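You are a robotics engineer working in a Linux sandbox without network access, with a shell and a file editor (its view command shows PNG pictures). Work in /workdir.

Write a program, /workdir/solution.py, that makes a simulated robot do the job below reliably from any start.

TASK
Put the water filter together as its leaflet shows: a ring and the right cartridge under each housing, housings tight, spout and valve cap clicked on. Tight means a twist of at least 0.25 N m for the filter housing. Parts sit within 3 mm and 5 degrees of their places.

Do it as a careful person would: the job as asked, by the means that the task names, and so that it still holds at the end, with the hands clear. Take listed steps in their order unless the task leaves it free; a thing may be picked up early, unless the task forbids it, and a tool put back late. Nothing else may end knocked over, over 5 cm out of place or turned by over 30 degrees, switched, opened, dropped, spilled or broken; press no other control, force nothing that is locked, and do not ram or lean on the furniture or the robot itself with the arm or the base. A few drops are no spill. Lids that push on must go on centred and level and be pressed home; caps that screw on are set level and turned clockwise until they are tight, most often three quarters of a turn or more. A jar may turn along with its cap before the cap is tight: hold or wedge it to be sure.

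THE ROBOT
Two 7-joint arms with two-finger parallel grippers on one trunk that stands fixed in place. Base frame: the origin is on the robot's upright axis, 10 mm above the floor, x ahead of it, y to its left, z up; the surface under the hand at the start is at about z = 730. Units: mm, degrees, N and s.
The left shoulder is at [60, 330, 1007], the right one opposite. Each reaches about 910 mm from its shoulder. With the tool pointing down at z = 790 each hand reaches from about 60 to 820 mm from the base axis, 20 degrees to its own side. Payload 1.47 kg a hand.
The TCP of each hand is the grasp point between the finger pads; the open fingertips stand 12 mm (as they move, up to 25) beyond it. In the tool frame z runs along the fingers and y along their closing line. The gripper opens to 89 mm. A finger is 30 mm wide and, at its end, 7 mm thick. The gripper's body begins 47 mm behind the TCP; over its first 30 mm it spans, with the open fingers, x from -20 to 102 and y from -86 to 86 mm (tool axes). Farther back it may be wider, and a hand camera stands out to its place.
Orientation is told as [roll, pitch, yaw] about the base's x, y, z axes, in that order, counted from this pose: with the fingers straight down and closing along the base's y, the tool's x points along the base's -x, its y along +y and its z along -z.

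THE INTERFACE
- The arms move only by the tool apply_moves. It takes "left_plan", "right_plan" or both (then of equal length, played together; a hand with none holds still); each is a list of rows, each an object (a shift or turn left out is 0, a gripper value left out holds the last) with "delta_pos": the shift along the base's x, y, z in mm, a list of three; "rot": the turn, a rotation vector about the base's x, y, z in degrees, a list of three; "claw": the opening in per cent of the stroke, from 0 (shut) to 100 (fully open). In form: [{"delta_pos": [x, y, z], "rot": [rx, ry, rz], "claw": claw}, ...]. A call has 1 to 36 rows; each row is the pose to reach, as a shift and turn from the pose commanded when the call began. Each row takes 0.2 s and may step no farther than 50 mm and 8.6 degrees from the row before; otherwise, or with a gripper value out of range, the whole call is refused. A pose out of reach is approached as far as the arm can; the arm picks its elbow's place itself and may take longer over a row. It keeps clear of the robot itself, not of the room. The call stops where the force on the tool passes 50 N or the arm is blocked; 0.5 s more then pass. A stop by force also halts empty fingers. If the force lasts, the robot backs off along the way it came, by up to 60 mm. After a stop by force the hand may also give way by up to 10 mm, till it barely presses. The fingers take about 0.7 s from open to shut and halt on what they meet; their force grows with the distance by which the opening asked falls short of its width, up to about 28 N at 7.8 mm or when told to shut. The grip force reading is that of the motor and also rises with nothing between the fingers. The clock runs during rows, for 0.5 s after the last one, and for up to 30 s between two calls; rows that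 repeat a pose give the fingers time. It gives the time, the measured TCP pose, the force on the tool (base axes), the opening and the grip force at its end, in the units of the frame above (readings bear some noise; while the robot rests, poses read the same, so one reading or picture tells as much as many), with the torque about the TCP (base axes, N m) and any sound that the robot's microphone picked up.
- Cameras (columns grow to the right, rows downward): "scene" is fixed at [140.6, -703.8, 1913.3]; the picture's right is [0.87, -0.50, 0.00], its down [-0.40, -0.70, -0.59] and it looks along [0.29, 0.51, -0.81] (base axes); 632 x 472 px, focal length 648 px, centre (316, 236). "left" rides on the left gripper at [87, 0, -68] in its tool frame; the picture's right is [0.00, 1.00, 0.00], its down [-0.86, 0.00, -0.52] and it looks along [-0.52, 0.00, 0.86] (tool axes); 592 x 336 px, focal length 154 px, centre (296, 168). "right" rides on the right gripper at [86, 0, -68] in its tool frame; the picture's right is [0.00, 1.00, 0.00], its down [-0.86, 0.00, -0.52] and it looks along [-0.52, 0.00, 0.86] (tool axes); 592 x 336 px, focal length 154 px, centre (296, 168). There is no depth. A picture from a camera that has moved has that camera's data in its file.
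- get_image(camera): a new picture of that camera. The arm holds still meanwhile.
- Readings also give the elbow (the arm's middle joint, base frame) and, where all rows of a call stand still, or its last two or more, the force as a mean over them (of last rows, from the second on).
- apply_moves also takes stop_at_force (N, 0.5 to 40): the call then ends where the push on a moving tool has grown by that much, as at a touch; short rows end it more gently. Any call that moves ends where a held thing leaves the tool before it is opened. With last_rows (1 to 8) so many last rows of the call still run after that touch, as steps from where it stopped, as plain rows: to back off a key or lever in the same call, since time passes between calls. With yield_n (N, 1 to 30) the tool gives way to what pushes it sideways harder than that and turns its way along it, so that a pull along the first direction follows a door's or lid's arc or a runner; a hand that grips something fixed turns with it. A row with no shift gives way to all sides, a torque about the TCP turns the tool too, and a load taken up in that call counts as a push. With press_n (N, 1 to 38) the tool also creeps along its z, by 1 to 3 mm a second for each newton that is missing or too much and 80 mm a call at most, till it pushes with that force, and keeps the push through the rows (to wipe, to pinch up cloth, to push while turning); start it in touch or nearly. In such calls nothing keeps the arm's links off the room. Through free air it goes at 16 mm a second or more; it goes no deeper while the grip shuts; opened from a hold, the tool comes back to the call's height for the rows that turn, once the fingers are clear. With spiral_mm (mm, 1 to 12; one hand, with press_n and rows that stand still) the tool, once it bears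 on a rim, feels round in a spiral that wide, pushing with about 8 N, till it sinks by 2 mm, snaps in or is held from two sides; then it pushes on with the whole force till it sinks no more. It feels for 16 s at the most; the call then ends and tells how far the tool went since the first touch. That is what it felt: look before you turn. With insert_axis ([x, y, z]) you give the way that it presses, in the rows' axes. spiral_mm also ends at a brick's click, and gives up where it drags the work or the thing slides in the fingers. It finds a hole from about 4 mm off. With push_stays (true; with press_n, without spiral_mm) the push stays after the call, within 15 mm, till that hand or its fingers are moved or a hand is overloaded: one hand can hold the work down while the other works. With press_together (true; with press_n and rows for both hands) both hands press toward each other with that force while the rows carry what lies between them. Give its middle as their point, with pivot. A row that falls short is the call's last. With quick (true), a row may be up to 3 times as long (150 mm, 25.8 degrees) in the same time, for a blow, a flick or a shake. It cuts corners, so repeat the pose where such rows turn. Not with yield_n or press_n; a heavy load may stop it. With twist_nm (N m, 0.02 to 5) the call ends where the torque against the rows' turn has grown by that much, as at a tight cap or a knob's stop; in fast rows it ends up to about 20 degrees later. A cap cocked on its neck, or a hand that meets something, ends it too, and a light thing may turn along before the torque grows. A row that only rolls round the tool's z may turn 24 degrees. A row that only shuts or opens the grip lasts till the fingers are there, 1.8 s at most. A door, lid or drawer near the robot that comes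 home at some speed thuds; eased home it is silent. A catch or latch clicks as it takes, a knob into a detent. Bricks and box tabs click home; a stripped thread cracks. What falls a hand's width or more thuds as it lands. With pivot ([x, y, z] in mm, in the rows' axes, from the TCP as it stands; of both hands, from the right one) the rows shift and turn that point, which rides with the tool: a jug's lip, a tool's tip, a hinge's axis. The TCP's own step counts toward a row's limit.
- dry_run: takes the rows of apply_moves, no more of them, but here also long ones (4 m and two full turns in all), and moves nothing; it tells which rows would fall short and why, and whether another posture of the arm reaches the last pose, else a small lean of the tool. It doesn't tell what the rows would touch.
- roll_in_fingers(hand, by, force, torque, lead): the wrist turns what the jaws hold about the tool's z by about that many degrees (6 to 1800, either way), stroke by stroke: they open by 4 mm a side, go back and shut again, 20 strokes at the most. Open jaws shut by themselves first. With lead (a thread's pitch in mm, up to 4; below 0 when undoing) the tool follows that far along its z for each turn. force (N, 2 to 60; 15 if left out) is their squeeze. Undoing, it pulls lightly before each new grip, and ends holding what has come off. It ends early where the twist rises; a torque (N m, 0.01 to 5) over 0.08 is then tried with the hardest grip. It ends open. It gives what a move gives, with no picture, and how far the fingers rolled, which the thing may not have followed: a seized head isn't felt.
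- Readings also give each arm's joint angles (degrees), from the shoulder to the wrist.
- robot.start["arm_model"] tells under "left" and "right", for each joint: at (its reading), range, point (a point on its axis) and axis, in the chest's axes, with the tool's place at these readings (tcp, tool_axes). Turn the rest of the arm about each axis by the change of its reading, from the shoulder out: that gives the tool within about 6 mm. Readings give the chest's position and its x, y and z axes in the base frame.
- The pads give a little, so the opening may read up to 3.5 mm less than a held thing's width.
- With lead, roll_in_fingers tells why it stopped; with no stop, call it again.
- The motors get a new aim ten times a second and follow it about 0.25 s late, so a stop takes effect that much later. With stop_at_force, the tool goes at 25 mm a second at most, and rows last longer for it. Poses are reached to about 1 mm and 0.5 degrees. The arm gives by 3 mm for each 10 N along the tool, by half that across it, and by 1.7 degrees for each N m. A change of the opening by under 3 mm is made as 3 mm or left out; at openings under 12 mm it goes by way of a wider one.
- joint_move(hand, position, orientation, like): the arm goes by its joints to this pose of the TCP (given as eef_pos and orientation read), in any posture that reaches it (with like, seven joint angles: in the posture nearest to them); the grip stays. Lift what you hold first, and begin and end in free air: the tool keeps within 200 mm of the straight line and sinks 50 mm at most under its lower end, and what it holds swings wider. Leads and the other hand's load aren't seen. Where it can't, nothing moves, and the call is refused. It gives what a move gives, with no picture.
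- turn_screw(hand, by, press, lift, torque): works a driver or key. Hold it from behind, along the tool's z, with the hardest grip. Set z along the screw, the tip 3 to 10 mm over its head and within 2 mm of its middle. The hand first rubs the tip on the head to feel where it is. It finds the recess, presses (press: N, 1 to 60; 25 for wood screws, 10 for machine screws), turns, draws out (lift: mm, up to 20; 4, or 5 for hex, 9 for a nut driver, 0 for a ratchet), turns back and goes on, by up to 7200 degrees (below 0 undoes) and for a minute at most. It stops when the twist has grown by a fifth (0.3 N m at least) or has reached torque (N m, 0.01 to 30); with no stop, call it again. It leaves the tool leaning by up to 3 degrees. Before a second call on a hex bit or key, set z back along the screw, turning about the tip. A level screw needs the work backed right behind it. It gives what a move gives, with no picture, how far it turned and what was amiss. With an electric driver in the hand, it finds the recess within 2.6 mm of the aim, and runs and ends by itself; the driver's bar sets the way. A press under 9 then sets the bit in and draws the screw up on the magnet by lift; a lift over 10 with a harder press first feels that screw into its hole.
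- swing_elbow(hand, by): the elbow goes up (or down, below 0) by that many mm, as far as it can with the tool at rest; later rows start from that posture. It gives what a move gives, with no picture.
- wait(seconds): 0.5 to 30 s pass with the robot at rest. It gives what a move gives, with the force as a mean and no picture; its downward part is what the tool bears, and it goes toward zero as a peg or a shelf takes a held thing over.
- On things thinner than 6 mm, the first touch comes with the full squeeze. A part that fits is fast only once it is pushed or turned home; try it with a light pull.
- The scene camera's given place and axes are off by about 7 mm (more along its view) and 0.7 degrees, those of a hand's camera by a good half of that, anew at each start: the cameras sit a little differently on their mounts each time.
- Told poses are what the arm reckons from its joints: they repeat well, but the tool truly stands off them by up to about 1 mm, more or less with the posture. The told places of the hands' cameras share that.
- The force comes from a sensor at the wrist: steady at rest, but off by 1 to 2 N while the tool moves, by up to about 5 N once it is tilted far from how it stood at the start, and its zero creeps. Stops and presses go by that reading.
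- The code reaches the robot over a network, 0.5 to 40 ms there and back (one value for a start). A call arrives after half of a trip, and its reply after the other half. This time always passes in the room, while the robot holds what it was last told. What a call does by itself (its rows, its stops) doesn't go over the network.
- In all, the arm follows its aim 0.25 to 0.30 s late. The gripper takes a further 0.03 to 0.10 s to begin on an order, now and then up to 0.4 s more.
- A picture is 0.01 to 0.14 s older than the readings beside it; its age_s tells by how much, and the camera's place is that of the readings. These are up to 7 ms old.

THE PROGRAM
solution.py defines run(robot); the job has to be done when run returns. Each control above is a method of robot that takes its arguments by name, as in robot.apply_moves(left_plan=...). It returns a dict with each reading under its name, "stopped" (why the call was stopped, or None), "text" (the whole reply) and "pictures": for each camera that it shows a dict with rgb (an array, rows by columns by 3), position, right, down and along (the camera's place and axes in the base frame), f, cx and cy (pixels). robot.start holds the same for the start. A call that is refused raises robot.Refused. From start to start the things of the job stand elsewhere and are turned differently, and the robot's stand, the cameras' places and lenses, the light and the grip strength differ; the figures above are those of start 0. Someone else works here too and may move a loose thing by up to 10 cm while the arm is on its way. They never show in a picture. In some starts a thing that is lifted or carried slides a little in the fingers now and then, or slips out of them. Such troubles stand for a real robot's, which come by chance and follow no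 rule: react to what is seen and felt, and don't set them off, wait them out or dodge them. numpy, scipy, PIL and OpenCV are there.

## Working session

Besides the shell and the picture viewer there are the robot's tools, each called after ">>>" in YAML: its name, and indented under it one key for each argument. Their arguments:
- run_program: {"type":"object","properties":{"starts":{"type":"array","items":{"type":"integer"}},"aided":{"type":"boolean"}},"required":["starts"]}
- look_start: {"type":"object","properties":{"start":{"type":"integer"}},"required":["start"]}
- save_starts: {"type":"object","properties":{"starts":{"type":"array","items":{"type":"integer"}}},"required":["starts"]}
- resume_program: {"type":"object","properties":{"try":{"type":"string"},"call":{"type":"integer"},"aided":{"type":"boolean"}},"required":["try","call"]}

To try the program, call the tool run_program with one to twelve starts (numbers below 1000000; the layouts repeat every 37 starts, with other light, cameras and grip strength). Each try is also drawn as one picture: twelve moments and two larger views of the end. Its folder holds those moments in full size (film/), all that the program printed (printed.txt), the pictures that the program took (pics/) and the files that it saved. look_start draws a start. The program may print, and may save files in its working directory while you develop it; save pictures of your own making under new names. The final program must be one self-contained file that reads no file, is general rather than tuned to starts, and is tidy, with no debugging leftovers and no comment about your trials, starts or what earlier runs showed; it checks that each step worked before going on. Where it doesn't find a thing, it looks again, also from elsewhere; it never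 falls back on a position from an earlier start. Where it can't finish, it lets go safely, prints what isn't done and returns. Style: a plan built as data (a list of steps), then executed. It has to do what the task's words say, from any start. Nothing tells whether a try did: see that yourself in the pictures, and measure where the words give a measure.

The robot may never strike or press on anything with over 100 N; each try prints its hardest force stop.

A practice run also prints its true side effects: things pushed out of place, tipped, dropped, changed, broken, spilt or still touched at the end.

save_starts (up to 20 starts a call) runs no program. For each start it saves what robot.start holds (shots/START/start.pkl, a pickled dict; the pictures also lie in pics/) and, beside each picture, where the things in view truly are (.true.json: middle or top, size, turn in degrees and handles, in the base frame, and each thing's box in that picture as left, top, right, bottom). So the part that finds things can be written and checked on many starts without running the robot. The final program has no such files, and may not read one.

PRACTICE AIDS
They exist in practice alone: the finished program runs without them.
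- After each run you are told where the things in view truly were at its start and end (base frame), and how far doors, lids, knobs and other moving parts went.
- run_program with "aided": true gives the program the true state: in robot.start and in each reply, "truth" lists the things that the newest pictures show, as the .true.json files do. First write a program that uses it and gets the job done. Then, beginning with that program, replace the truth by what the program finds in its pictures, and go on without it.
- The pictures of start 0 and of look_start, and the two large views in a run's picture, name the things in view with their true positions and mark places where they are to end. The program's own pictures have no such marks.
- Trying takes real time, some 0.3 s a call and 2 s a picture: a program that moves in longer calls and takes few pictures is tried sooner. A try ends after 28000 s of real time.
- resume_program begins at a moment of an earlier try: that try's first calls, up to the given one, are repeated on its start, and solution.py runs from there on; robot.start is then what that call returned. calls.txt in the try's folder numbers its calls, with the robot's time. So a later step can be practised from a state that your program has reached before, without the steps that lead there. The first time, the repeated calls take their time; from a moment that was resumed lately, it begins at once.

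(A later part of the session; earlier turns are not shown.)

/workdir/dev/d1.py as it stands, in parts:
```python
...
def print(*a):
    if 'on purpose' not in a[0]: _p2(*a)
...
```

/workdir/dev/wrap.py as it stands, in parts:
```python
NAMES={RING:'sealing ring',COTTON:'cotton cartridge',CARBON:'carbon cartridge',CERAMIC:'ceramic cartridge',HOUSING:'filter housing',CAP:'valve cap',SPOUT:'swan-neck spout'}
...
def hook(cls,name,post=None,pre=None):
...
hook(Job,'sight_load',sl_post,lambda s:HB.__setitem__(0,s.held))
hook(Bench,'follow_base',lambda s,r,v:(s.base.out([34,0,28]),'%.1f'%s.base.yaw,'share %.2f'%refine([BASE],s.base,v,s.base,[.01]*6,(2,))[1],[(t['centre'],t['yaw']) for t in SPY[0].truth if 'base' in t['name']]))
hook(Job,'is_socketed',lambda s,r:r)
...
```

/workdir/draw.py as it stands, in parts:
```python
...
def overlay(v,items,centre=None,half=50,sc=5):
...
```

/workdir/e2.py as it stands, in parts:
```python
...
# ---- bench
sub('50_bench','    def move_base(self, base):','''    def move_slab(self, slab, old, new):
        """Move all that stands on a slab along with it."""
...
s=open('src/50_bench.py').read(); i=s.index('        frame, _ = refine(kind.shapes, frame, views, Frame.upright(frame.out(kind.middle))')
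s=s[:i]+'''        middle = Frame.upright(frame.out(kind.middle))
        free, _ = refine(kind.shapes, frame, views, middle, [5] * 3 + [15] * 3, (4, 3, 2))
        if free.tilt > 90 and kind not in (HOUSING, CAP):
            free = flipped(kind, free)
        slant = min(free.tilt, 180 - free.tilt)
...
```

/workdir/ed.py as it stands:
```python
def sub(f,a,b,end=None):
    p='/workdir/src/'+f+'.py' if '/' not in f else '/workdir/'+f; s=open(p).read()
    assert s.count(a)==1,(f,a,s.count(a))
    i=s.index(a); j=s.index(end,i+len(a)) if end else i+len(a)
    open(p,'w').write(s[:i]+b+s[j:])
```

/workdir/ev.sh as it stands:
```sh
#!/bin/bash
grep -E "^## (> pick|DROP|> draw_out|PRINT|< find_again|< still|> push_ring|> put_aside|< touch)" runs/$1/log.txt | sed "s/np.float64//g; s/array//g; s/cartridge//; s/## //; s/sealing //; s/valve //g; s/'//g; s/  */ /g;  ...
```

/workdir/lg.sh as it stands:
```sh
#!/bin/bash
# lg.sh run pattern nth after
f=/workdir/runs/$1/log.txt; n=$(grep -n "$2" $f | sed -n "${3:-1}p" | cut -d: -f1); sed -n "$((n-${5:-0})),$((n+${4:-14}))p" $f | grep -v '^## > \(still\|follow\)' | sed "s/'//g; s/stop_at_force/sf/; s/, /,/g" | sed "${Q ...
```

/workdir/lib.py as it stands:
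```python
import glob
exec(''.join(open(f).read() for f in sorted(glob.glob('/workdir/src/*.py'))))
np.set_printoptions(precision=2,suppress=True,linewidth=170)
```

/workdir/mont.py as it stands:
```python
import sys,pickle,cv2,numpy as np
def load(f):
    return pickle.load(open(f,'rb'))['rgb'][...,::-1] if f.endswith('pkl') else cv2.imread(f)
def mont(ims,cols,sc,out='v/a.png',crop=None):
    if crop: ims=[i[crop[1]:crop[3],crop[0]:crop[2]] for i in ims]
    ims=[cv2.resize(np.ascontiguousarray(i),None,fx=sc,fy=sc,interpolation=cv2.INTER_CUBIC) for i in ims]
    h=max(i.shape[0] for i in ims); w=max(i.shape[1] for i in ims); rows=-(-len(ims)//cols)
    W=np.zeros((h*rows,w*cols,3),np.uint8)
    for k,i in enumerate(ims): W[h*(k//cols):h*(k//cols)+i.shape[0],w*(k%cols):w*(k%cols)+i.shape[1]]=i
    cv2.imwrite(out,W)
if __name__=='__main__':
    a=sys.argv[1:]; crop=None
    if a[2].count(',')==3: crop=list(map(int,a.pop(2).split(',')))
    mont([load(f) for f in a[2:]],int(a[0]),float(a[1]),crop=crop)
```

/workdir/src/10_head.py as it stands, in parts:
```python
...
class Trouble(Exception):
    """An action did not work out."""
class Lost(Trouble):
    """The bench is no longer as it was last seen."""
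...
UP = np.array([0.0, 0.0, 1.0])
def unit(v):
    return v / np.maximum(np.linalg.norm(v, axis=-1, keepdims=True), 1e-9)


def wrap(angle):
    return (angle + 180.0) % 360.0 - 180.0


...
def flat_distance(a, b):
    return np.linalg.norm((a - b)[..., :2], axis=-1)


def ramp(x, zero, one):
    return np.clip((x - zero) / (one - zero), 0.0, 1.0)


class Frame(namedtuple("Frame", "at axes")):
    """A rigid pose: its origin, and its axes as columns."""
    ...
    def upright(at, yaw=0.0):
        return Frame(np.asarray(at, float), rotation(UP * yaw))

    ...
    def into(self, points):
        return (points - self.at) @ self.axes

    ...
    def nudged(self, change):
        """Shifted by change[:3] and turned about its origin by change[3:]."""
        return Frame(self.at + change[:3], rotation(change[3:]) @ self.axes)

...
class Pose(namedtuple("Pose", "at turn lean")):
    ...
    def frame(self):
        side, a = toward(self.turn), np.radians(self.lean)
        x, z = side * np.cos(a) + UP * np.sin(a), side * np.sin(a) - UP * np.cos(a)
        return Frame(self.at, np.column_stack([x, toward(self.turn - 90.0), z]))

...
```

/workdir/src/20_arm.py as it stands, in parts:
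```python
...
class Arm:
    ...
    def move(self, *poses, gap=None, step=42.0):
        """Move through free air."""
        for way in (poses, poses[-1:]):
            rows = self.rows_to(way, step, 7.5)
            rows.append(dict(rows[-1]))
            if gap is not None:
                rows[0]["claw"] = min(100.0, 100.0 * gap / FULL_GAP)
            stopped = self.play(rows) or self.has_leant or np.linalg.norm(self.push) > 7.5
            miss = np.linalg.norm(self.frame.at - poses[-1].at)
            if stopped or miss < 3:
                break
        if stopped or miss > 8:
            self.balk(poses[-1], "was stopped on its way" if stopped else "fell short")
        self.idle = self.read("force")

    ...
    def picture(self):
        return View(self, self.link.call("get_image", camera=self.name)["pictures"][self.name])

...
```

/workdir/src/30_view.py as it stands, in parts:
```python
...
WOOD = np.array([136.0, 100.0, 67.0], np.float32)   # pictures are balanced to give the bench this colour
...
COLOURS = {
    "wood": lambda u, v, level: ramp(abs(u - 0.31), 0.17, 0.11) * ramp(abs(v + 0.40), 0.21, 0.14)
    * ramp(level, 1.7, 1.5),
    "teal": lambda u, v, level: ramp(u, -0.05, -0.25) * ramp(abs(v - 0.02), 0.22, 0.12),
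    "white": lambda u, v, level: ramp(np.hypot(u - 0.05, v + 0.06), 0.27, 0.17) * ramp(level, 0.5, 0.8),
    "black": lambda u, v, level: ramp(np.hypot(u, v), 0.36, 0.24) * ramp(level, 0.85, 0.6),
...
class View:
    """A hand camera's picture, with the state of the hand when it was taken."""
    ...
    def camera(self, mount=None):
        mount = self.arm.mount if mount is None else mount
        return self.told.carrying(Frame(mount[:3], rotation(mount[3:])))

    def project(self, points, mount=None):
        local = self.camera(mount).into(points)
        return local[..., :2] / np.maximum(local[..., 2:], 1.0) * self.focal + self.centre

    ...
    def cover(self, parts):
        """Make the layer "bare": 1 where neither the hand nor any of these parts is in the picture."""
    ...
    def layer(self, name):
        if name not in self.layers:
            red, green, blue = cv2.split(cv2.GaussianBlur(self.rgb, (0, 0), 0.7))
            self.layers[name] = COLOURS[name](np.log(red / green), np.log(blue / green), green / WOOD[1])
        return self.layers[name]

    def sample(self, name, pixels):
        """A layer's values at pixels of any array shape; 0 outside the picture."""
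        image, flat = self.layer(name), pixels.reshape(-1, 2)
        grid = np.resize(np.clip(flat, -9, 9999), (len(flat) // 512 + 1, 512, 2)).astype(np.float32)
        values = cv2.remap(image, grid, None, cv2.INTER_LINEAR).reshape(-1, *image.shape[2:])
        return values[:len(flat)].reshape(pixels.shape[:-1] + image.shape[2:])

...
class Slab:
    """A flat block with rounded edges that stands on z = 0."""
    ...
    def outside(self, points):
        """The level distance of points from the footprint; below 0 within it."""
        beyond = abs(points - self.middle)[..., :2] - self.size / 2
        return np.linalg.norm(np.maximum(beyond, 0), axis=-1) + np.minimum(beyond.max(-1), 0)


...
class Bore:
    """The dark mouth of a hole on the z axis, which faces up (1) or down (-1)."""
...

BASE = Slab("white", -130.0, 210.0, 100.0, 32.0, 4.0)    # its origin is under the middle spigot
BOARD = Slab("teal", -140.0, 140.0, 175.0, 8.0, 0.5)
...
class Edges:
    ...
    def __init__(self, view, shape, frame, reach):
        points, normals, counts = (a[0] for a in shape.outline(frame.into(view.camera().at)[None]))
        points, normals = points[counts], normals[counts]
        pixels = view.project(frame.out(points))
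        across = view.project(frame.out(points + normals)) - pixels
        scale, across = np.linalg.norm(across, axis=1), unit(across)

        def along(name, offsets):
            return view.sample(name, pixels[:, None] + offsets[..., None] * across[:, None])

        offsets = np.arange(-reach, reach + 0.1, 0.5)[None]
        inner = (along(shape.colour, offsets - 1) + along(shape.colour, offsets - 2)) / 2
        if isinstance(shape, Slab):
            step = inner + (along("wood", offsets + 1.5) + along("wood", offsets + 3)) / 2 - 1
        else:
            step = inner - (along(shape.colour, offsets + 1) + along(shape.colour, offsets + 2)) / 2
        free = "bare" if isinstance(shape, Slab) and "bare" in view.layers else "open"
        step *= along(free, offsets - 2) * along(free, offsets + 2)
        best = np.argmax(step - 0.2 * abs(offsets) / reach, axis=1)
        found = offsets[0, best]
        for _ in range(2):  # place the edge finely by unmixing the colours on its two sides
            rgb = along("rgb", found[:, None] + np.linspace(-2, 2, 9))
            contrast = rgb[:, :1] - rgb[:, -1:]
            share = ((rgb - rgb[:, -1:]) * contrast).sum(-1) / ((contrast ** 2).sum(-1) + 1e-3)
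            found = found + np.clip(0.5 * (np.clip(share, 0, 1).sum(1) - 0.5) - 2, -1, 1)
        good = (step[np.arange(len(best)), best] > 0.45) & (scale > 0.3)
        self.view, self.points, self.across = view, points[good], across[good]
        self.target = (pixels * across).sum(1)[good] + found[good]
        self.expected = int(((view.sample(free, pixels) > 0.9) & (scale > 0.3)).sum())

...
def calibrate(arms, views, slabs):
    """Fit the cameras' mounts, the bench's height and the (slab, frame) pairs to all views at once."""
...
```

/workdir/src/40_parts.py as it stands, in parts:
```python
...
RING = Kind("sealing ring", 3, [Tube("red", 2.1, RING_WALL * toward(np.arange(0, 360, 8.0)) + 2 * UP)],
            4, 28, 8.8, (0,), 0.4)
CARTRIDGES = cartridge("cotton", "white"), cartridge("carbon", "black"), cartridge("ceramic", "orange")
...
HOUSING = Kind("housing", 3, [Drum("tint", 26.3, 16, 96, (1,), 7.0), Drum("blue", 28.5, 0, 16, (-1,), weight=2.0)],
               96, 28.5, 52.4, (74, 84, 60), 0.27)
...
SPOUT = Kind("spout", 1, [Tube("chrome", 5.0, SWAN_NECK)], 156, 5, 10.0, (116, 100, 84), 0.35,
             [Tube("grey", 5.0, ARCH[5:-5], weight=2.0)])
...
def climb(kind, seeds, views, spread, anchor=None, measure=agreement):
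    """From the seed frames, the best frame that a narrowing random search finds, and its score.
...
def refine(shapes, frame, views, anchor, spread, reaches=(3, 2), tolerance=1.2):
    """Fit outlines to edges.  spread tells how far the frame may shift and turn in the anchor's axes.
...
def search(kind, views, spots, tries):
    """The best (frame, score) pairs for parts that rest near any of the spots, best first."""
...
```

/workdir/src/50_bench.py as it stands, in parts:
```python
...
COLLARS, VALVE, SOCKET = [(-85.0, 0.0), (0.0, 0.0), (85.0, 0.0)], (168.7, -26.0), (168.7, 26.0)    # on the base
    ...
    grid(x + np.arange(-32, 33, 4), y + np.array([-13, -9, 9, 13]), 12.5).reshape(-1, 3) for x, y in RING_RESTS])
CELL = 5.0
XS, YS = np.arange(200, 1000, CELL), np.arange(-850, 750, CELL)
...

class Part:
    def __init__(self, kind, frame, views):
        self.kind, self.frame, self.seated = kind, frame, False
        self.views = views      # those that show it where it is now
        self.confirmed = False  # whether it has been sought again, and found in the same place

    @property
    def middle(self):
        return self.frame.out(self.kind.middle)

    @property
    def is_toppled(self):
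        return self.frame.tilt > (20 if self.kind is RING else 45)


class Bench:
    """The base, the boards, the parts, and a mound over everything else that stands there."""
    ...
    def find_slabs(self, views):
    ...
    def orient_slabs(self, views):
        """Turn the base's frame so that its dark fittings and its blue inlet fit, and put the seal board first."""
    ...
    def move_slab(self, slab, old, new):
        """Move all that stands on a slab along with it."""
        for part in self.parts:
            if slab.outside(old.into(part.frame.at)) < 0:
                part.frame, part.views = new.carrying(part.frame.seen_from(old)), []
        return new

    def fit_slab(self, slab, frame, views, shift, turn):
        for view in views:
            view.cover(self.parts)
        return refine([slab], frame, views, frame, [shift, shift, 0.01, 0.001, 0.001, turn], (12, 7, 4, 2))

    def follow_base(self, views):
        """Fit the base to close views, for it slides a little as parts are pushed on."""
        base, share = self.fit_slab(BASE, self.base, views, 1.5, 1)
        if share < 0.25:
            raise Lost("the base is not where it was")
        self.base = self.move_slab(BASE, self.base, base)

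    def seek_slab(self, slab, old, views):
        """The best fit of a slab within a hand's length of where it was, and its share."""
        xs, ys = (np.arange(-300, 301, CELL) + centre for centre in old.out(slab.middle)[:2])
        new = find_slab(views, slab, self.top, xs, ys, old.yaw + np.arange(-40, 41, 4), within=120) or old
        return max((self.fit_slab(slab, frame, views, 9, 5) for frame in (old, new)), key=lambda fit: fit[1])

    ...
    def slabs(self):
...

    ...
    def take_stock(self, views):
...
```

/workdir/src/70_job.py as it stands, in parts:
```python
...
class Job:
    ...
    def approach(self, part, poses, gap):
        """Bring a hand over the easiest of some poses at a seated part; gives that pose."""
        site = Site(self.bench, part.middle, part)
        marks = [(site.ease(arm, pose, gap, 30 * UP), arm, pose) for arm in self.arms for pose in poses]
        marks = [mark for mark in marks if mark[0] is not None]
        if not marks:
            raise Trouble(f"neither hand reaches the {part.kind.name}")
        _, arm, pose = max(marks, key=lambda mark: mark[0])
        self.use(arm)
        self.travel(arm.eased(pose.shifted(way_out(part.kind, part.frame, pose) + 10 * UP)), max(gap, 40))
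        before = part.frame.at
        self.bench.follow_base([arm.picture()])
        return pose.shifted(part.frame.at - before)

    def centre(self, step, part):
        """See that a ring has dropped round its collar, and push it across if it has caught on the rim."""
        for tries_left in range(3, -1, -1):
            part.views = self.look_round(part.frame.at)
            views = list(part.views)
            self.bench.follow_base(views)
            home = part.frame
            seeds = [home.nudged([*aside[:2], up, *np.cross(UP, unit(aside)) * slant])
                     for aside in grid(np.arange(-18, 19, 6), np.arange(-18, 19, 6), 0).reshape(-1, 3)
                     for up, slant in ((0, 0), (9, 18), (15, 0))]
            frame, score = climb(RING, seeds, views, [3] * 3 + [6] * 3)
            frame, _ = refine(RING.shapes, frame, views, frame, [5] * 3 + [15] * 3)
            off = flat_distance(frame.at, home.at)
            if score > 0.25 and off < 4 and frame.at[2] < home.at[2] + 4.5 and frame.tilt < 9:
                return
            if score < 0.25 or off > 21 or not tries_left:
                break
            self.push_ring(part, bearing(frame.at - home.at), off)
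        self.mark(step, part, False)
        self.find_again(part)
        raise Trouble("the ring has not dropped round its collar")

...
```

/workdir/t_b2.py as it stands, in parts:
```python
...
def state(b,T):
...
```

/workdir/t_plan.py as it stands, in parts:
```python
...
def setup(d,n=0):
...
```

View /workdir/v/a.png

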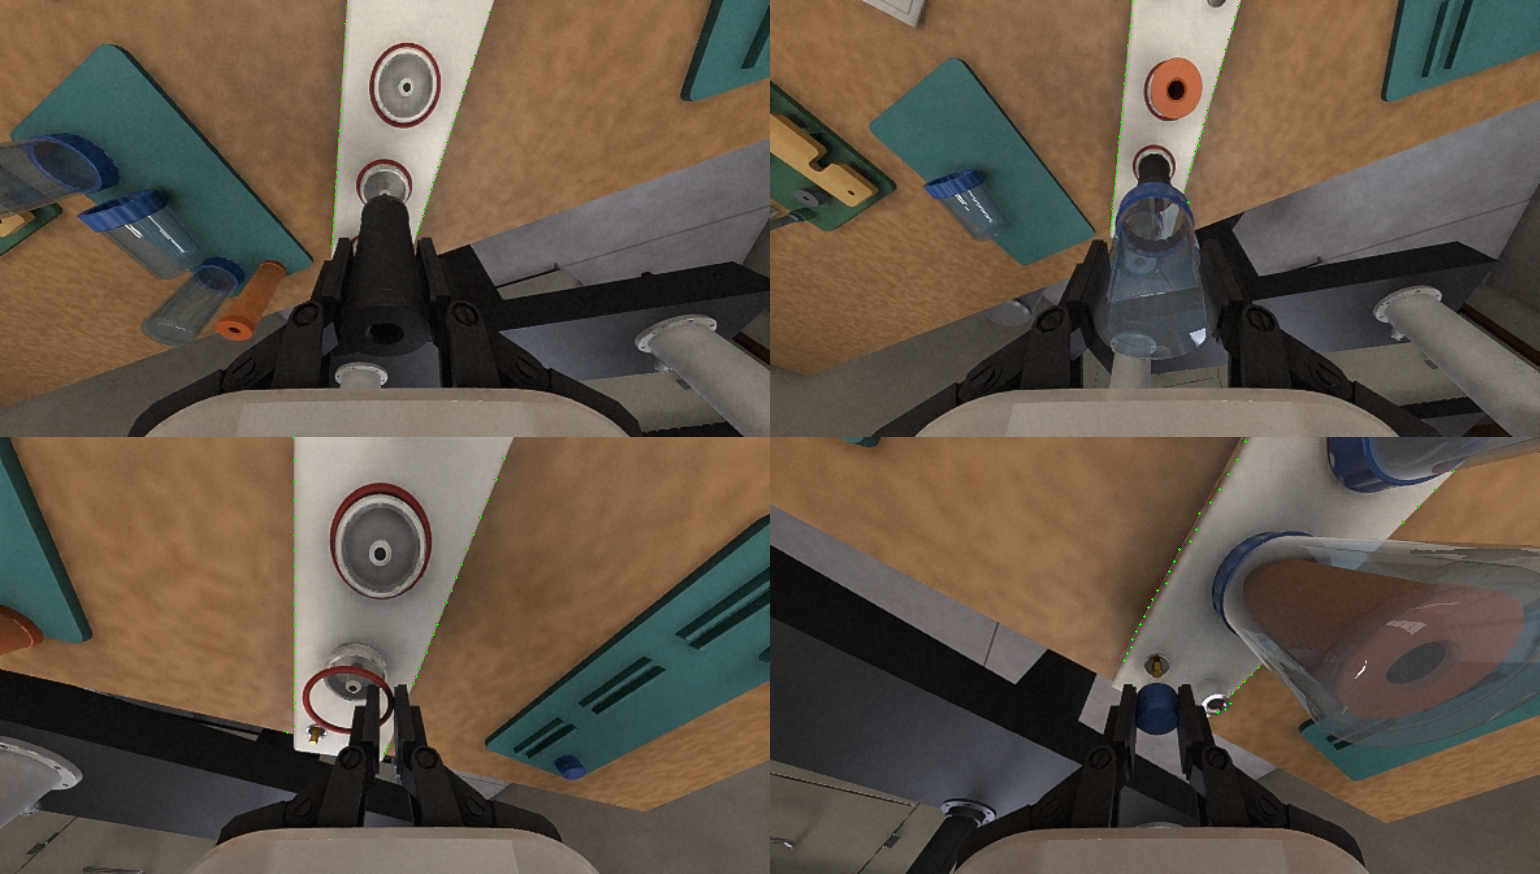

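```bash
cd /workdir && export OMP_NUM_THREADS=1 && cat > e1.py <<'EOF'
from ed import sub
sub('30_view','''        across = view.project(frame.out(points + normals)) - pixels
        scale, across = np.linalg.norm(across, axis=1), unit(across)
''','''        across = unit((normals @ frame.axes.T @ view.camera().axes)[:, :2])
        scale = np.linalg.norm(view.project(frame.out(points + normals)) - pixels, axis=1)
''')
sub('30_view','''BASE = Slab(''','''class Shifted:
    """The outline of a shape that stands at another place."""

    def __init__(self, shape, at):
        self.shape, self.at, self.colour = shape, np.array(at), shape.colour

    def outline(self, eyes):
        points, normals, counts = self.shape.outline(eyes - self.at)
        return points + self.at, normals, counts


BASE = Slab(''')
EOF
python e1.py; cat > t_b3.py <<'EOF'
import sys; A=sys.argv[1:]; sys.argv=sys.argv[:1]
from t_b2 import *
from multiprocessing import Pool
def marks(b,which,tag):
    out=[]; loc=[(p.kind,b.base.into(p.frame.at)) for p in b.parts]
    on=lambda c,ks:any(k in ks and np.hypot(*(a[:2]-c))<5 for k,a in loc)
    for c in COLLARS:
        if 'r' in which and on(c,[RING]) and not on(c,[HOUSING]): out.append(Shifted(RING.shapes[0],(*c,32)))
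        if 'b' in which and not on(c,CARTRIDGES): out.append(Shifted(Bore(2.8,56,1),(*c,0)))
        if 'c' in which and on(c,CARTRIDGES): out.append(Shifted(Bore(6.3,124,1),(*c,0)))
    hs=sorted([a for k,a in loc if k is HOUSING],key=lambda a:a[0])
    if 'h' in which: out+=[Shifted(HOUSING.shapes[1],a) for a in (hs[:-1] if tag=='screw' else hs)]
    if 's' in which and not on(SOCKET,[SPOUT]): out.append(Shifted(Bore(6,50,1),(*SOCKET,0)))
    return out
W=['','r','b','c','h','s','rh','bcs','rbchs']
def one(d):
    j,b,start,M,mk=setup(d); rng=np.random.default_rng(1); R=[]
    for n,m in enumerate(M):
        if m['tag'] not in('sight_load','screw') or not any('base' in t['name'] for t in m['truth']): continue
        v=mk(m); state(b,m['truth']); tb=b.base
        if BASE.outside(tb.into(v.tool.at))>20: continue
        v.cover(b.parts); f=tb.nudged([*rng.normal(size=2)*2,0,0,0,rng.normal()*.5]); row=[]
        f,_=refine([BASE],f,[v],f,[1.5,1.5,.01,.001,.001,1],(12,7,4))
        for w in W:
            g,_=refine([BASE]+marks(b,w,m['tag']),f,[v],f,[1.5,1.5,.01,.001,.001,1],(4,3,2)); row.append(tb.into(g.out([34,0,0]))[:2]-[34,0])
        R.append(row)
    return R
if __name__=='__main__':
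    R=np.concatenate(Pool(2).map(one,[f.split('/')[1] for f in sorted(glob.glob('runs/023*'))]))
    for i,w in enumerate(W): print('%6s'%w,len(R),'along',np.percentile(abs(R[:,i,0]),[50,90,97,100]),'mean %.2f'%R[:,i,0].mean(),'across',np.percentile(abs(R[:,i,1]),[50,90,97,100]))
EOF
time python t_b3.py
```

```text
       150 along [0.74 1.97 3.22 5.48] mean 0.03 across [0.59 1.29 1.99 2.62]
     r 150 along [0.74 1.92 2.25 4.26] mean 0.04 across [0.54 1.17 1.7  2.62]
     b 150 along [0.7  1.97 3.22 5.48] mean 0.07 across [0.57 1.28 1.99 2.62]
     c 150 along [0.71 1.68 2.24 3.07] mean 0.06 across [0.55 1.28 1.96 2.62]
     h 150 along [0.66 1.81 2.38 5.48] mean 0.04 across [0.55 1.25 1.8  2.41]
     s 150 along [0.75 1.88 3.51 6.39] mean -0.05 across [0.58 1.29 1.99 2.34]
    rh 150 along [0.7  1.69 2.1  3.07] mean 0.04 across [0.53 1.17 1.38 2.25]
   bcs 150 along [0.59 1.73 2.51 5.27] mean 0.06 across [0.54 1.29 1.96 2.38]
 rbchs 150 along [0.55 1.54 2.18 3.07] mean 0.08 across [0.51 1.18 1.54 2.32]
real	0m30.761s
user	0m51.616s
sys	0m0.534s
```

```bash
cd /workdir && export OMP_NUM_THREADS=1 && cat > e1.py <<'EOF'
from ed import sub
sub('50_bench','''    def follow_base(self, views):
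''','''    def follow_base(self, views, unsettled=None):
        """Fit the base and the parts that have settled on it to close views, for it slides a little in the work."""
        base, share = self.fit_slab(BASE, self.base, views, 1.5, 1)
        if share < 0.25:
            raise Lost("the base is not where it was")
        landmarks = [Shifted(LANDMARKS[part.kind], self.base.into(part.frame.at)) for part in self.parts
                     if part.seated and part is not unsettled and part.kind in LANDMARKS]
        base, _ = refine([BASE, *landmarks], base, views, base, sliding(1.5, 1), (4, 3, 2))
        self.base = self.move_slab(BASE, self.base, base)

''','    def seek_slab(')
sub('50_bench','[shift, shift, 0.01, 0.001, 0.001, turn], (12, 7, 4, 2))','sliding(shift, turn), (12, 7, 4, 2))')
sub('50_bench','''class Part:''','''def sliding(shift, turn):
    """The spread of a fit for something that stays flat on the bench."""
    return [shift, shift, 0.01, 0.001, 0.001, turn]


class Part:''')
sub('50_bench','''CELL = 5.0''','''LANDMARKS = {RING: RING.shapes[0], HOUSING: HOUSING.shapes[1], **{kind: kind.features[1] for kind in CARTRIDGES}}
CELL = 5.0''')
sub('70_job','self.bench.follow_base([arm.picture()])','self.bench.follow_base([arm.picture()], part)')
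sub('70_job','self.bench.follow_base(views)','self.bench.follow_base(views, part)')
sub('./dev/wrap.py',"hook(Bench,'follow_base',lambda s,r,v:","hook(Bench,'follow_base',lambda s,r,v,*a:")
sub('20_arm','''        if stopped or miss > 8:
''','''        if stopped and "left the tool" in self.link.last["text"]:
            raise Trouble("the part has slipped out")
        if stopped or miss > 8:
''')
EOF
python e1.py; cat > t_sv.py <<'EOF'
import sys; A=sys.argv[1:]; sys.argv=sys.argv[:1]
from t_plan import *
from multiprocessing import Pool
def errs(b,T):
    tb=[t for t in T if 'base' in t['name']][0]; e=[]
    for p in b.parts:
        c=p.frame.out(p.kind.middle+[36*(p.kind is SPOUT),0,0]); e.append(min([np.linalg.norm(c-t['centre']) for t in T if t['name']==NAMES[p.kind]]+[99]))
    return '%s n%d med %.1f max %.1f'%((b.base.out([34,0,28])-tb['centre']).round(1),len(e),np.median(e),max(e))
def one(d):
    j,old,start,M,mk=setup(d); n=0
    while M[n]['tag'] in('overview','survey'): n+=1
    V=[mk(m) for m in M[:n]]; arms=sorted({v.arm for v in V},key=lambda a:a.name)
    for a in arms: a.mount=np.zeros(6)
    V=[mk(m) for m in M[:n]]; b=Bench(); b.find_slabs(V[:6]); (b.base,*b.boards),err=calibrate(arms,V,b.slabs()); b.top=b.base.at[2]; b.orient_slabs(V); b.take_stock(V[:6])
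    T=sum([m['truth'] for m in M[:6]],[])
    return '%s old %s | new %s err %.2f'%(d[9:],errs(old,T),errs(b,T),err)
if __name__=='__main__':
    for r in Pool(2).imap(one,[f.split('/')[1] for a in A for f in sorted(glob.glob(f'runs/{a}*'))]): print(r,flush=True)
EOF
time python t_sv.py 023; W=150 ./ev.sh 023_start41 | sed -n '9,16p;22,42p'
```

```text
37 old [ 0.8  0.5 -0.1] n11 med 1.3 max 2.4 | new [ 0.7  0.5 -0.1] n11 med 1.2 max 1.9 err 0.17
41 old [ 0.3 -0.7 -1. ] n11 med 1.5 max 2.4 | new [ 0.4 -0.7 -1. ] n11 med 1.6 max 2.4 err 0.24
46 old [-0.8 -0.5 -0.3] n11 med 1.4 max 3.0 | new [-0.8 -0.5 -0.4] n11 med 1.5 max 2.8 err 0.21
48 old [-0.1  0.3 -0.7] n11 med 0.9 max 1.5 | new [-0.1  0.3 -0.7] n11 med 0.9 max 1.4 err 0.19
54 old [-0.6 -0.  -0.9] n11 med 1.1 max 2.1 | new [-0.6  0.  -0.9] n11 med 1.2 max 1.9 err 0.21
61 old [-0.4 -1.1 -0.5] n11 med 1.5 max 2.4 | new [-0.4 -1.1 -0.6] n11 med 1.4 max 2.3 err 0.19
64 old [ 0.1 -0.3 -1.1] n11 med 1.6 max 3.2 | new [ 0.  -0.3 -1. ] n11 med 1.5 max 2.9 err 0.14
66 old [ 0.5  0.6 -0.7] n11 med 1.3 max 1.9 | new [ 0.4  0.6 -0.7] n11 med 1.3 max 1.8 err 0.18
69 old [ 0.6 -0.8 -0.5] n11 med 1.0 max 2.5 | new [ 0.6 -0.8 -0.5] n11 med 1.2 max 2.7 err 0.21
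72 old [-0.2 -1.  -0.5] n11 med 1.8 max 2.5 | new [-0.2 -1.  -0.6] n11 med 1.8 max 2.4 err 0.20
!! the right arm was stopped on its way
> pick ring [ 766 -117 751] ease 9.0 right lean 28/19 roll -58/-60 goal [562 135 787 ]
< still (True, 0.92, ERR [-0.1 -0.8 0. ] tilt 8.7/9)
!! ring on collar 3
> pick cotton [554 384 791 ] ease 15.1 left lean 0/-0 roll 24/7 goal [683 252 769 ]
< still (False, 0.32, ERR [ 7.1 -0. -1. ] tilt 0.0/0)
< find (([553, 383, 791 ]), 0.92, ERR [-0.2 -0.4 -1. ] tilt 0.0/0)
!! the cotton cartridge has moved
> pick cotton [737 170 758] ease 7.5 left lean -30/60 roll -87/119 goal [760 190 737]
< still (True, 0.85, ERR [ 1.2 -2. 1.7] tilt 90.4/90)
< find (([762, 191, 783 ]), 0.93, ERR [ 0.3 -0.4 -1. ] tilt 0.0/0)
> pick cotton [762 191 783 ] ease 15.5 left lean 10/10 roll -5/9 goal [683 252 769 ]
< still (True, 0.90, ERR [-0.2 -0.8 -1. ] tilt 0.0/0)
!! cotton on spigot 1
> pick carbon [674 382 791 ] ease 15.9 left lean 0/0 roll 40/-1 goal [622 193 769 ]
< still (True, 0.82, ERR [-0.9 -1.9 -1. ] tilt 0.0/0)
!! carbon on spigot 2
> pick ceramic [483 334 791 ] ease 16.0 left lean 0/-0 roll -1/6 goal [561 135 769 ]
< still (True, 0.92, ERR [-0.8 0.5 -1. ] tilt 0.0/0)
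!! ceramic on spigot 3
> pick housing [578 455 793 ] ease 16.0 left lean 0/-0 roll 1/7 goal [684 253 779]
< still (True, 0.76, ERR [ 0.3 -0.1 -1. ] tilt 0.0/0)
!! housing 1 screwed tight
> pick housing [666 472 793 ] ease 16.0 left lean 0/-0 roll 2/14 goal [621 193 779]
< still (True, 0.80, ERR [ 0.5 -0.2 -1. ] tilt 0.0/0)
!! housing 2 screwed tight
> pick housing [450 437 769] ease 7.4 left lean -30/60 roll 6/-142 goal [520 550 737]
< still (False, 0.54, ERR [ 0.5 0.9 -2.4] tilt 90.1/90)
< find (([449, 436, 772]), 0.77, ERR [-0.2 -0.2 0.3] tilt 90.9/90)
real	1m36.824s
user	3m7.277s
sys	0m1.253s
```

```bash
cd /workdir && export OMP_NUM_THREADS=1; W=150 ./ev.sh 023_start41 | sed -n '43,62p' | grep -v '!!'; W=190 ./lg.sh 023_start41 'swung in the' 1 0 8; python - <<'EOF'
import sys; sys.argv=sys.argv[:1]
from t_plan import *
import mont,re
ims=[]
for d,pat,off in (('023_start41','swung in the',1),('023_start41',r'still_there \(False',4)):
    j,b,start,M,mk=setup(d); pic=None; hits=[]
    for l in open(f'runs/{d}/log.txt'):
        if ' pic ' in l: pic=int(l.split('#')[1])
        if re.search(pat,l): hits.append(pic)
    print(hits); ims+=[M[h]['pic']['rgb'][...,::-1] for h in hits]
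mont.mont(ims[:6],3,0.85)
EOF
```

```text
> pick housing [449 436 772] ease 7.2 left lean -30/61 roll 5/-142 goal [520 550 737]
< still (True, 0.86, ERR [-0. 0.2 0.8] tilt 89.5/90)
< find (([352, 549, 770]), 0.43, ERR [-167 0.9 -15.3] tilt 92.8/0)
> pick housing [352 549 770] ease 7.8 left lean -30/63 roll 30/-143 goal [520 550 737]
< still (False, 0.08, ERR [-167 0.9 -15.3] tilt 92.8/0)
< find (([519, 551, 785 ]), 0.49, ERR [-0.6 2.9 -1. ] tilt 0.0/0)
> pick housing [519 551 785 ] ease 15.9 left lean 0/-0 roll 4/21 goal [560 136 779]
< still (False, -0.00, ERR [-26.6 -77.1 -1. ] tilt 0.0/0)
< find (([546, 627, 785 ]), 0.55, ERR [ 0.1 -1.4 -1. ] tilt 0.0/0)
> pick housing [546 627 785 ] ease 15.7 left lean 0/-0 roll 29/21 goal [560 136 779]
< still (False, 0.24, ERR [ 0.1 -1.4 -1. ] tilt 0.0/0)
< find (([547, 628, 785 ]), 0.27, ERR [ 1.2 -0.1 -1. ] tilt 0.0/0)
> pick housing [547 628 785 ] ease 15.7 left lean 0/-0 roll 28/21 goal [560 136 779]
< still (False, 0.14, ERR [ 1.2 -0.1 -1. ] tilt 0.0/0)
> pick cap [ 583 -270 754] ease 14.2 right lean 0/-0 roll -82/15 goal [481 97.2 773]
## < sink (np.False_,foot 56.1)
146 t288 l 2  -> [682.6,253.0,872.6] [0.3,0.0,179.8] F[-0.1,0.2,-0.9] Tz0.02 g36.7/28.3 
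147 t289 l 4  -> [682.3,252.5,895.7] [-0.2,0.2,-179.7] F[-0.4,-0.1,-0.7] Tz0.01 g36.7/27.7 
## > sight_load None
148 pic left #38
## < sight_load (([23.9, 1. ,79.5]),([-22.4,  0. ,-52.8]),CHANGED [23.6  1.   9. ],ERR [ 10.4  -2.4 -13.5] tilt 23.2/0)
## < follow_base (([597.2,170. ,765. ]),-136.2,share 0.73,[([599.0,171.0,766.0],-136.0)])
## PRINT cotton cartridge on spigot 1: the cotton cartridge has swung in the fingers
[38]
[33, 36, 58, 65, 68, 71, 74]
```

View /workdir/v/a.png

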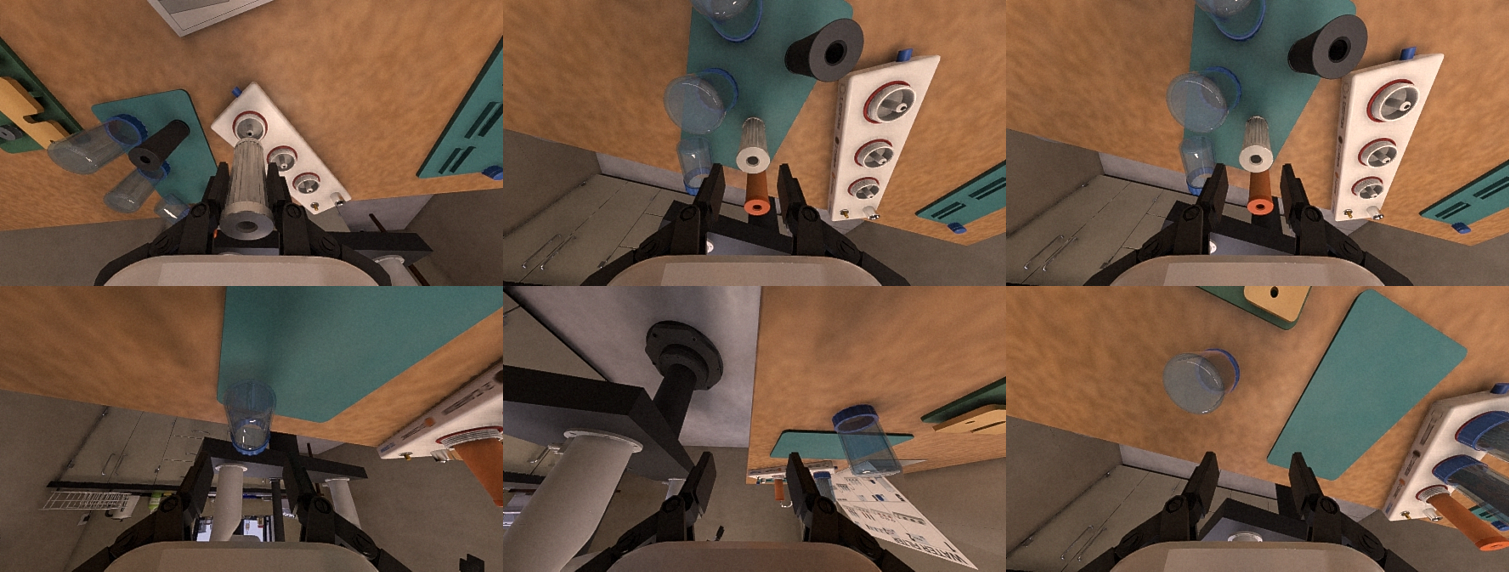

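```bash
cd /workdir && export OMP_NUM_THREADS=1; cat > t_ly.py <<'EOF'
import sys; A=sys.argv[1:]; sys.argv=sys.argv[:1]
from t_plan import *
import mont
j,b,start,M,mk=setup(A[0]); ims=[]
for a in A[1:]:
    n,l=a.split(':'); v=mk(M[int(n)]); ims.append(np.clip(v.rgb,0,255).astype(np.uint8)[...,::-1])
    ims.append((np.dstack([v.layer(x) for x in l.split(',')])*255).astype(np.uint8))
mont.mont(ims,4,0.66)
EOF
python t_ly.py 023_start41 63:blue,tint,wood 64:blue,tint,wood 71:blue,tint,wood 73:blue,tint,wood 36:hollow,white,wood 38:hollow,white,wood; W=190 ./lg.sh 023_start41 '> pick cotton' 2 4
```

```text
## > pick cotton cartridge [553.8 383.6 791. ] ease 15.9 left lean 0/-0 roll 24/7 goal [683.8 252.4 769. ]
131 t269 l 14  -> [553.1,383.6,881.2] [0.0,0.2,-150.1] F[-0.1,0.1,-0.4] Tz0.0 g50.7/0.0 
132 pic left #36
## < still_there (False,0.57,ERR [ 4.5  0.2 -1. ] tilt 0.0/0)
```

View /workdir/v/a.png

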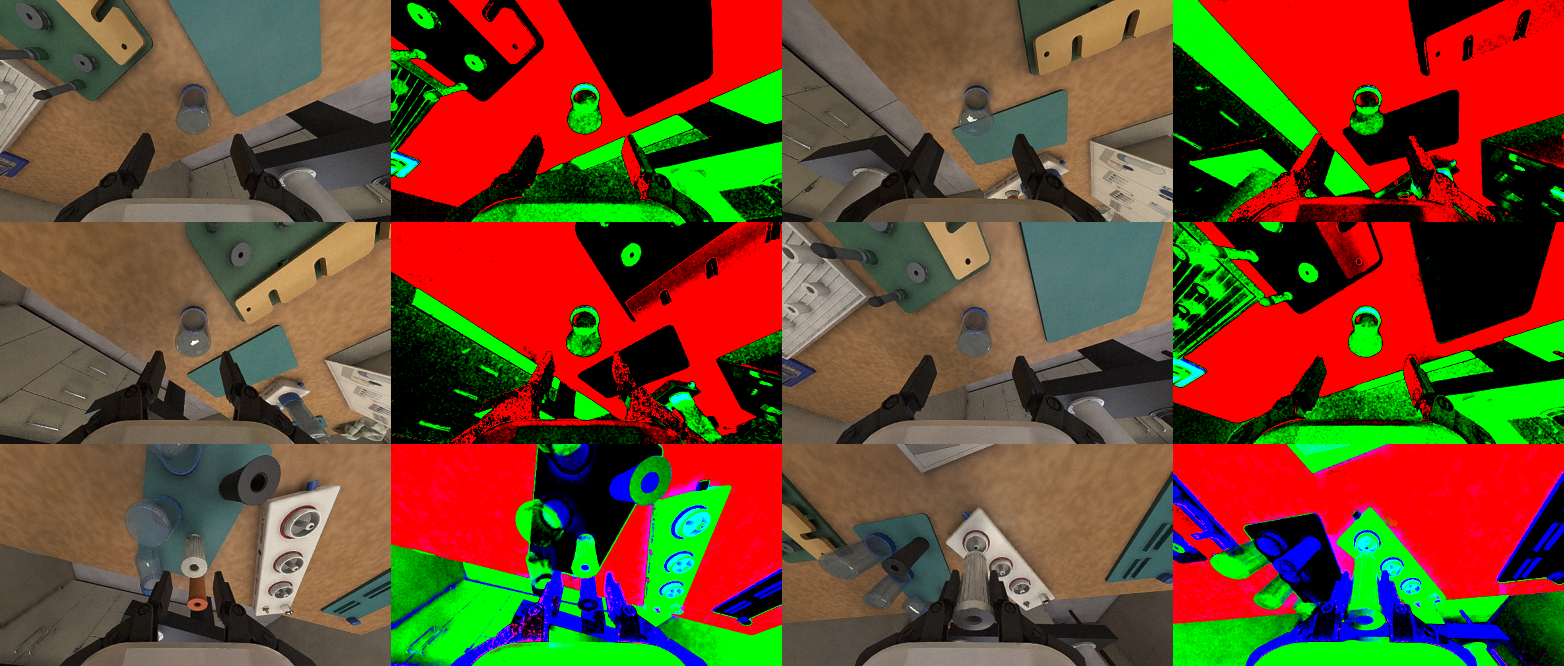

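```bash
cd /workdir && export OMP_NUM_THREADS=1; cat > e1.py <<'EOF'
from ed import sub
sub('30_view','''        self.rgb = picture["rgb"].astype(np.float32) + 4
''','''        self.rgb = balanced(picture["rgb"].astype(np.float32) + 4)
''','        self.layers = {')
sub('30_view','''def ridges(image):''','''def balanced(rgb):
    """A picture with its brightness and colour cast set by the bench."""
    pixels = cv2.blur(rgb, (5, 5))[::3, ::3].reshape(-1, 3)
    hues, wood = np.log(pixels / pixels[:, 1:2]), WOOD
    for width in (0.2, 0.14, 0.1, 0.1):
        bench = abs(hues - np.log(wood / wood[1])).max(1) < width
        if bench.sum() > 150:
            wood = np.median(pixels[bench], axis=0)
    return rgb * (WOOD / wood)


def ridges(image):''')
EOF
python e1.py; cat > t_wb.py <<'EOF'
from lib import *
import sys
for d in sorted(glob.glob('runs/02[2-3]*'))+sorted(glob.glob('runs/01[0-4]*')):
    o=[]
    for cam in('left','right'):
        R=[]
        for f in sorted(glob.glob(f'{d}/pics/*_{cam}.png'))[1:]:
            im=cv2.imread(f)[...,::-1].astype(np.float32)+4; w=WOOD*im[0,0]/balanced(im)[0,0]; R.append([*np.log(w/w[1])[[0,2]],w[1]])
        R=np.array(R); m=np.median(R,0); dev=abs(R-m)[:,:2].max(1)
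        if dev.max()>.05 or abs(m[0]-.31)>.09 or abs(m[1]+.4)>.09: o.append('%s %s dev %.2f n>.05 %d'%(cam,m,dev.max(),(dev>.05).sum()))
    if o: print(d[5:],*o)
EOF
python t_wb.py
```

```text
022_start65 left [  0.28  -0.31 144.62] dev 0.05 n>.05 2 right [  0.19  -0.28 124.64] dev 0.05 n>.05 0
023_start37 left [  0.23  -0.3  127.76] dev 0.05 n>.05 3 right [  0.2   -0.29 129.39] dev 0.06 n>.05 1
023_start41 left [  0.4   -0.42 105.36] dev 0.08 n>.05 7
023_start46 right [  0.27  -0.34 143.88] dev 0.06 n>.05 1
023_start48 left [ 0.35 -0.44 81.8 ] dev 0.15 n>.05 1
023_start54 left [ 0.31 -0.35 92.64] dev 0.07 n>.05 2
023_start61 left [ 0.28 -0.36 98.84] dev 0.15 n>.05 1
023_start64 right [  0.25  -0.31 110.88] dev 0.05 n>.05 0
023_start66 left [  0.25  -0.33 111.39] dev 0.06 n>.05 1
010_start21 right [  0.31  -0.37 109.6 ] dev 0.05 n>.05 2
010_start4 left [  0.2   -0.31 103.  ] dev 0.08 n>.05 3
011_start0 left [  0.27  -0.38 102.32] dev 0.05 n>.05 1 right [  0.24  -0.37 110.74] dev 0.06 n>.05 1
011_start17 left [  0.3   -0.4  102.04] dev 0.06 n>.05 2
011_start27 right [  0.19  -0.34 125.84] dev 0.03 n>.05 0
011_start32 left [  0.28  -0.38 128.22] dev 0.06 n>.05 1
011_start8 left [  0.3   -0.35 107.59] dev 0.07 n>.05 2
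012_start21 right [  0.31  -0.37 105.29] dev 0.06 n>.05 1
013_start1 right [  0.35  -0.4  111.88] dev 0.12 n>.05 3
013_start10 right [ 0.31 -0.41 87.12] dev 0.05 n>.05 2
013_start2 right [  0.33  -0.39 104.37] dev 0.06 n>.05 3
014_start11 left [  0.28  -0.33 142.72] dev 0.06 n>.05 1
014_start14 right [  0.27  -0.31 119.84] dev 0.05 n>.05 1
014_start16 left [  0.28  -0.37 102.56] dev 0.07 n>.05 1
014_start19 left [  0.29  -0.33 105.8 ] dev 0.05 n>.05 1 right [ 0.26 -0.29 99.52] dev 0.04 n>.05 0
```

```bash
cd /workdir && export OMP_NUM_THREADS=1; cat > t_h.py <<'EOF'
import sys; A=sys.argv[1:]; sys.argv=sys.argv[:1]
from t_plan import *
from multiprocessing import Pool
import lib,re
G=globals()
old=View.stands_out
COLOURS['blueness']=lambda u,v,level: v+0.45*u
def new(s,colour,inner,outer):
    r=old(s,colour,inner,outer)
    if colour!='tint': return r
    return np.maximum(r, ramp(s.sample('blueness',inner)-s.sample('blueness',outer),0.02,0.10)*W[0]*(1-s.sample('wood',inner)))
W=[0.7]
def one(d):
    j,b,start,M,mk=setup(d); R=[]; pics=[]; cur=None
    for l in open(f'runs/{d}/log.txt'):
        if ' pic ' in l: pics.append(int(l.split('#')[1]))
        if '> pick' in l: cur='housing' in l
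        if cur and ('< still_there' in l or '< find_again' in l):
            ns=pics[-1:] if 'still' in l else pics[-2:]; V=[mk(M[n]) for n in ns]
            T=[t for t in M[ns[-1]]['truth'] if t['name']=='filter housing']
            if not T: continue
            t=min(T,key=lambda t:flat_distance(np.array(t['centre']),V[-1].tool.at))
            if t['tilt']>3 or flat_distance(np.array(t['centre']),V[-1].tool.at)>60: continue
            f=Frame.upright(np.array(t['centre'])-48*UP); row=[]
            for fn in (old,new):
                View.stands_out=fn; row.append(climb(HOUSING,[f],V,[1,1,1,0,0,0])[1])
            R.append((d,ns,*row))
    return R
if __name__=='__main__':
    R=sum(Pool(2).map(one,[f.split('/')[1] for f in sorted(glob.glob('runs/023*')+glob.glob('runs/014*'))]),[])
    a=np.array([r[2:] for r in R]); print(len(a),np.percentile(a,[0,5,20,50],axis=0).T); print(sorted(R,key=lambda r:r[2])[:5])
    j,b,start,M,mk=setup('023_start41'); V=[mk(M[63]),mk(M[64])]; sp=b.spots[flat_distance(b.spots,np.array([520,550,0]))<150]
    for fn in (old,new):
        View.stands_out=fn; print([(f.out(HOUSING.middle).round(),round(f.tilt),round(s,2),flat_distance(b.spots,f.out(HOUSING.middle)).min().round()) for f,s in search(HOUSING,V,sp,3)])
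EOF
python t_h.py
```

```text
70 [[0.15 0.31 0.4  0.65]
 [0.29 0.42 0.49 0.66]]
[('023_start41', [74], 0.14894629196937476, 0.32509685802218125), ('023_start41', [71], 0.16474186640199132, 0.29451594752084354), ('023_start66', [40, 41], 0.2846122205503657, 0.4323538686993404), ('023_start37', [40], 0.3005348712650801, 0.40226805455982684), ('023_start46', [47, 48], 0.32701135176005725, 0.4316642812284927)]
[(array([355., 529., 772.]), 109, 0.45, np.float64(15.0)), (array([521., 558., 786.]), 13, 0.4, np.float64(2.0)), (array([482., 575., 769.]), 51, 0.12, np.float64(5.0))]
[(array([355., 529., 770.]), 106, 0.46, np.float64(15.0)), (array([520., 550., 783.]), 2, 0.46, np.float64(0.0)), (array([501., 558., 759.]), 121, 0.22, np.float64(2.0))]
```

```bash
cd /workdir && export OMP_NUM_THREADS=1; cat > t_x.py <<'EOF'
import sys; sys.argv=sys.argv[:1]
from t_plan import *
import mont,draw
ims=[]
j,b,start,M,mk=setup('023_start41')
for n in (74,71):
    v=mk(M[n]); f=Frame.upright([546,628.,738]); f,s=climb(HOUSING,[f],[v],[1,1,1,0,0,0])
    ims.append(draw.overlay(v,[(HOUSING.shapes,f)],f.out(HOUSING.middle),50,4))
    for sh in HOUSING.shapes:
        p,nn,c=(a[0] for a in sh.outline(f.into(v.camera().at)[None])); i,o=(v.project(f.out(p[c]+k*nn[c])) for k in(-2.3,2.3))
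        q=v.sample('rgb',i); print(n,sh.colour,c.sum(),v.sample(sh.colour,i).mean(),v.sample(sh.colour,o).mean(),'u v',np.percentile(np.log(q/q[:,1:2])[:,[0,2]],[10,50,90],axis=0).T.ravel())
V=[mk(M[63]),mk(M[64])]; sp=b.spots[flat_distance(b.spots,np.array([520,550,0]))<150]; f=search(HOUSING,V,sp,3)[0][0]
ims+=[draw.overlay(v,[(HOUSING.shapes,f)],f.out(HOUSING.middle),50,4) for v in V]
mont.mont(ims,4,0.9)
EOF
python t_x.py
```

```text
74 tint 57 0.13461582 0.028351251 u v [ 0.08  0.2   0.26 -0.32 -0.25 -0.1 ]
74 blue 23 0.180652 0.0 u v [-0.02  0.08  0.27 -0.16  0.06  0.26]
71 tint 58 0.4073947 0.013241133 u v [ 0.04  0.18  0.28 -0.36 -0.14  0.01]
71 blue 22 0.0 0.0 u v [ 0.21  0.27  0.31 -0.42 -0.33 -0.02]
```

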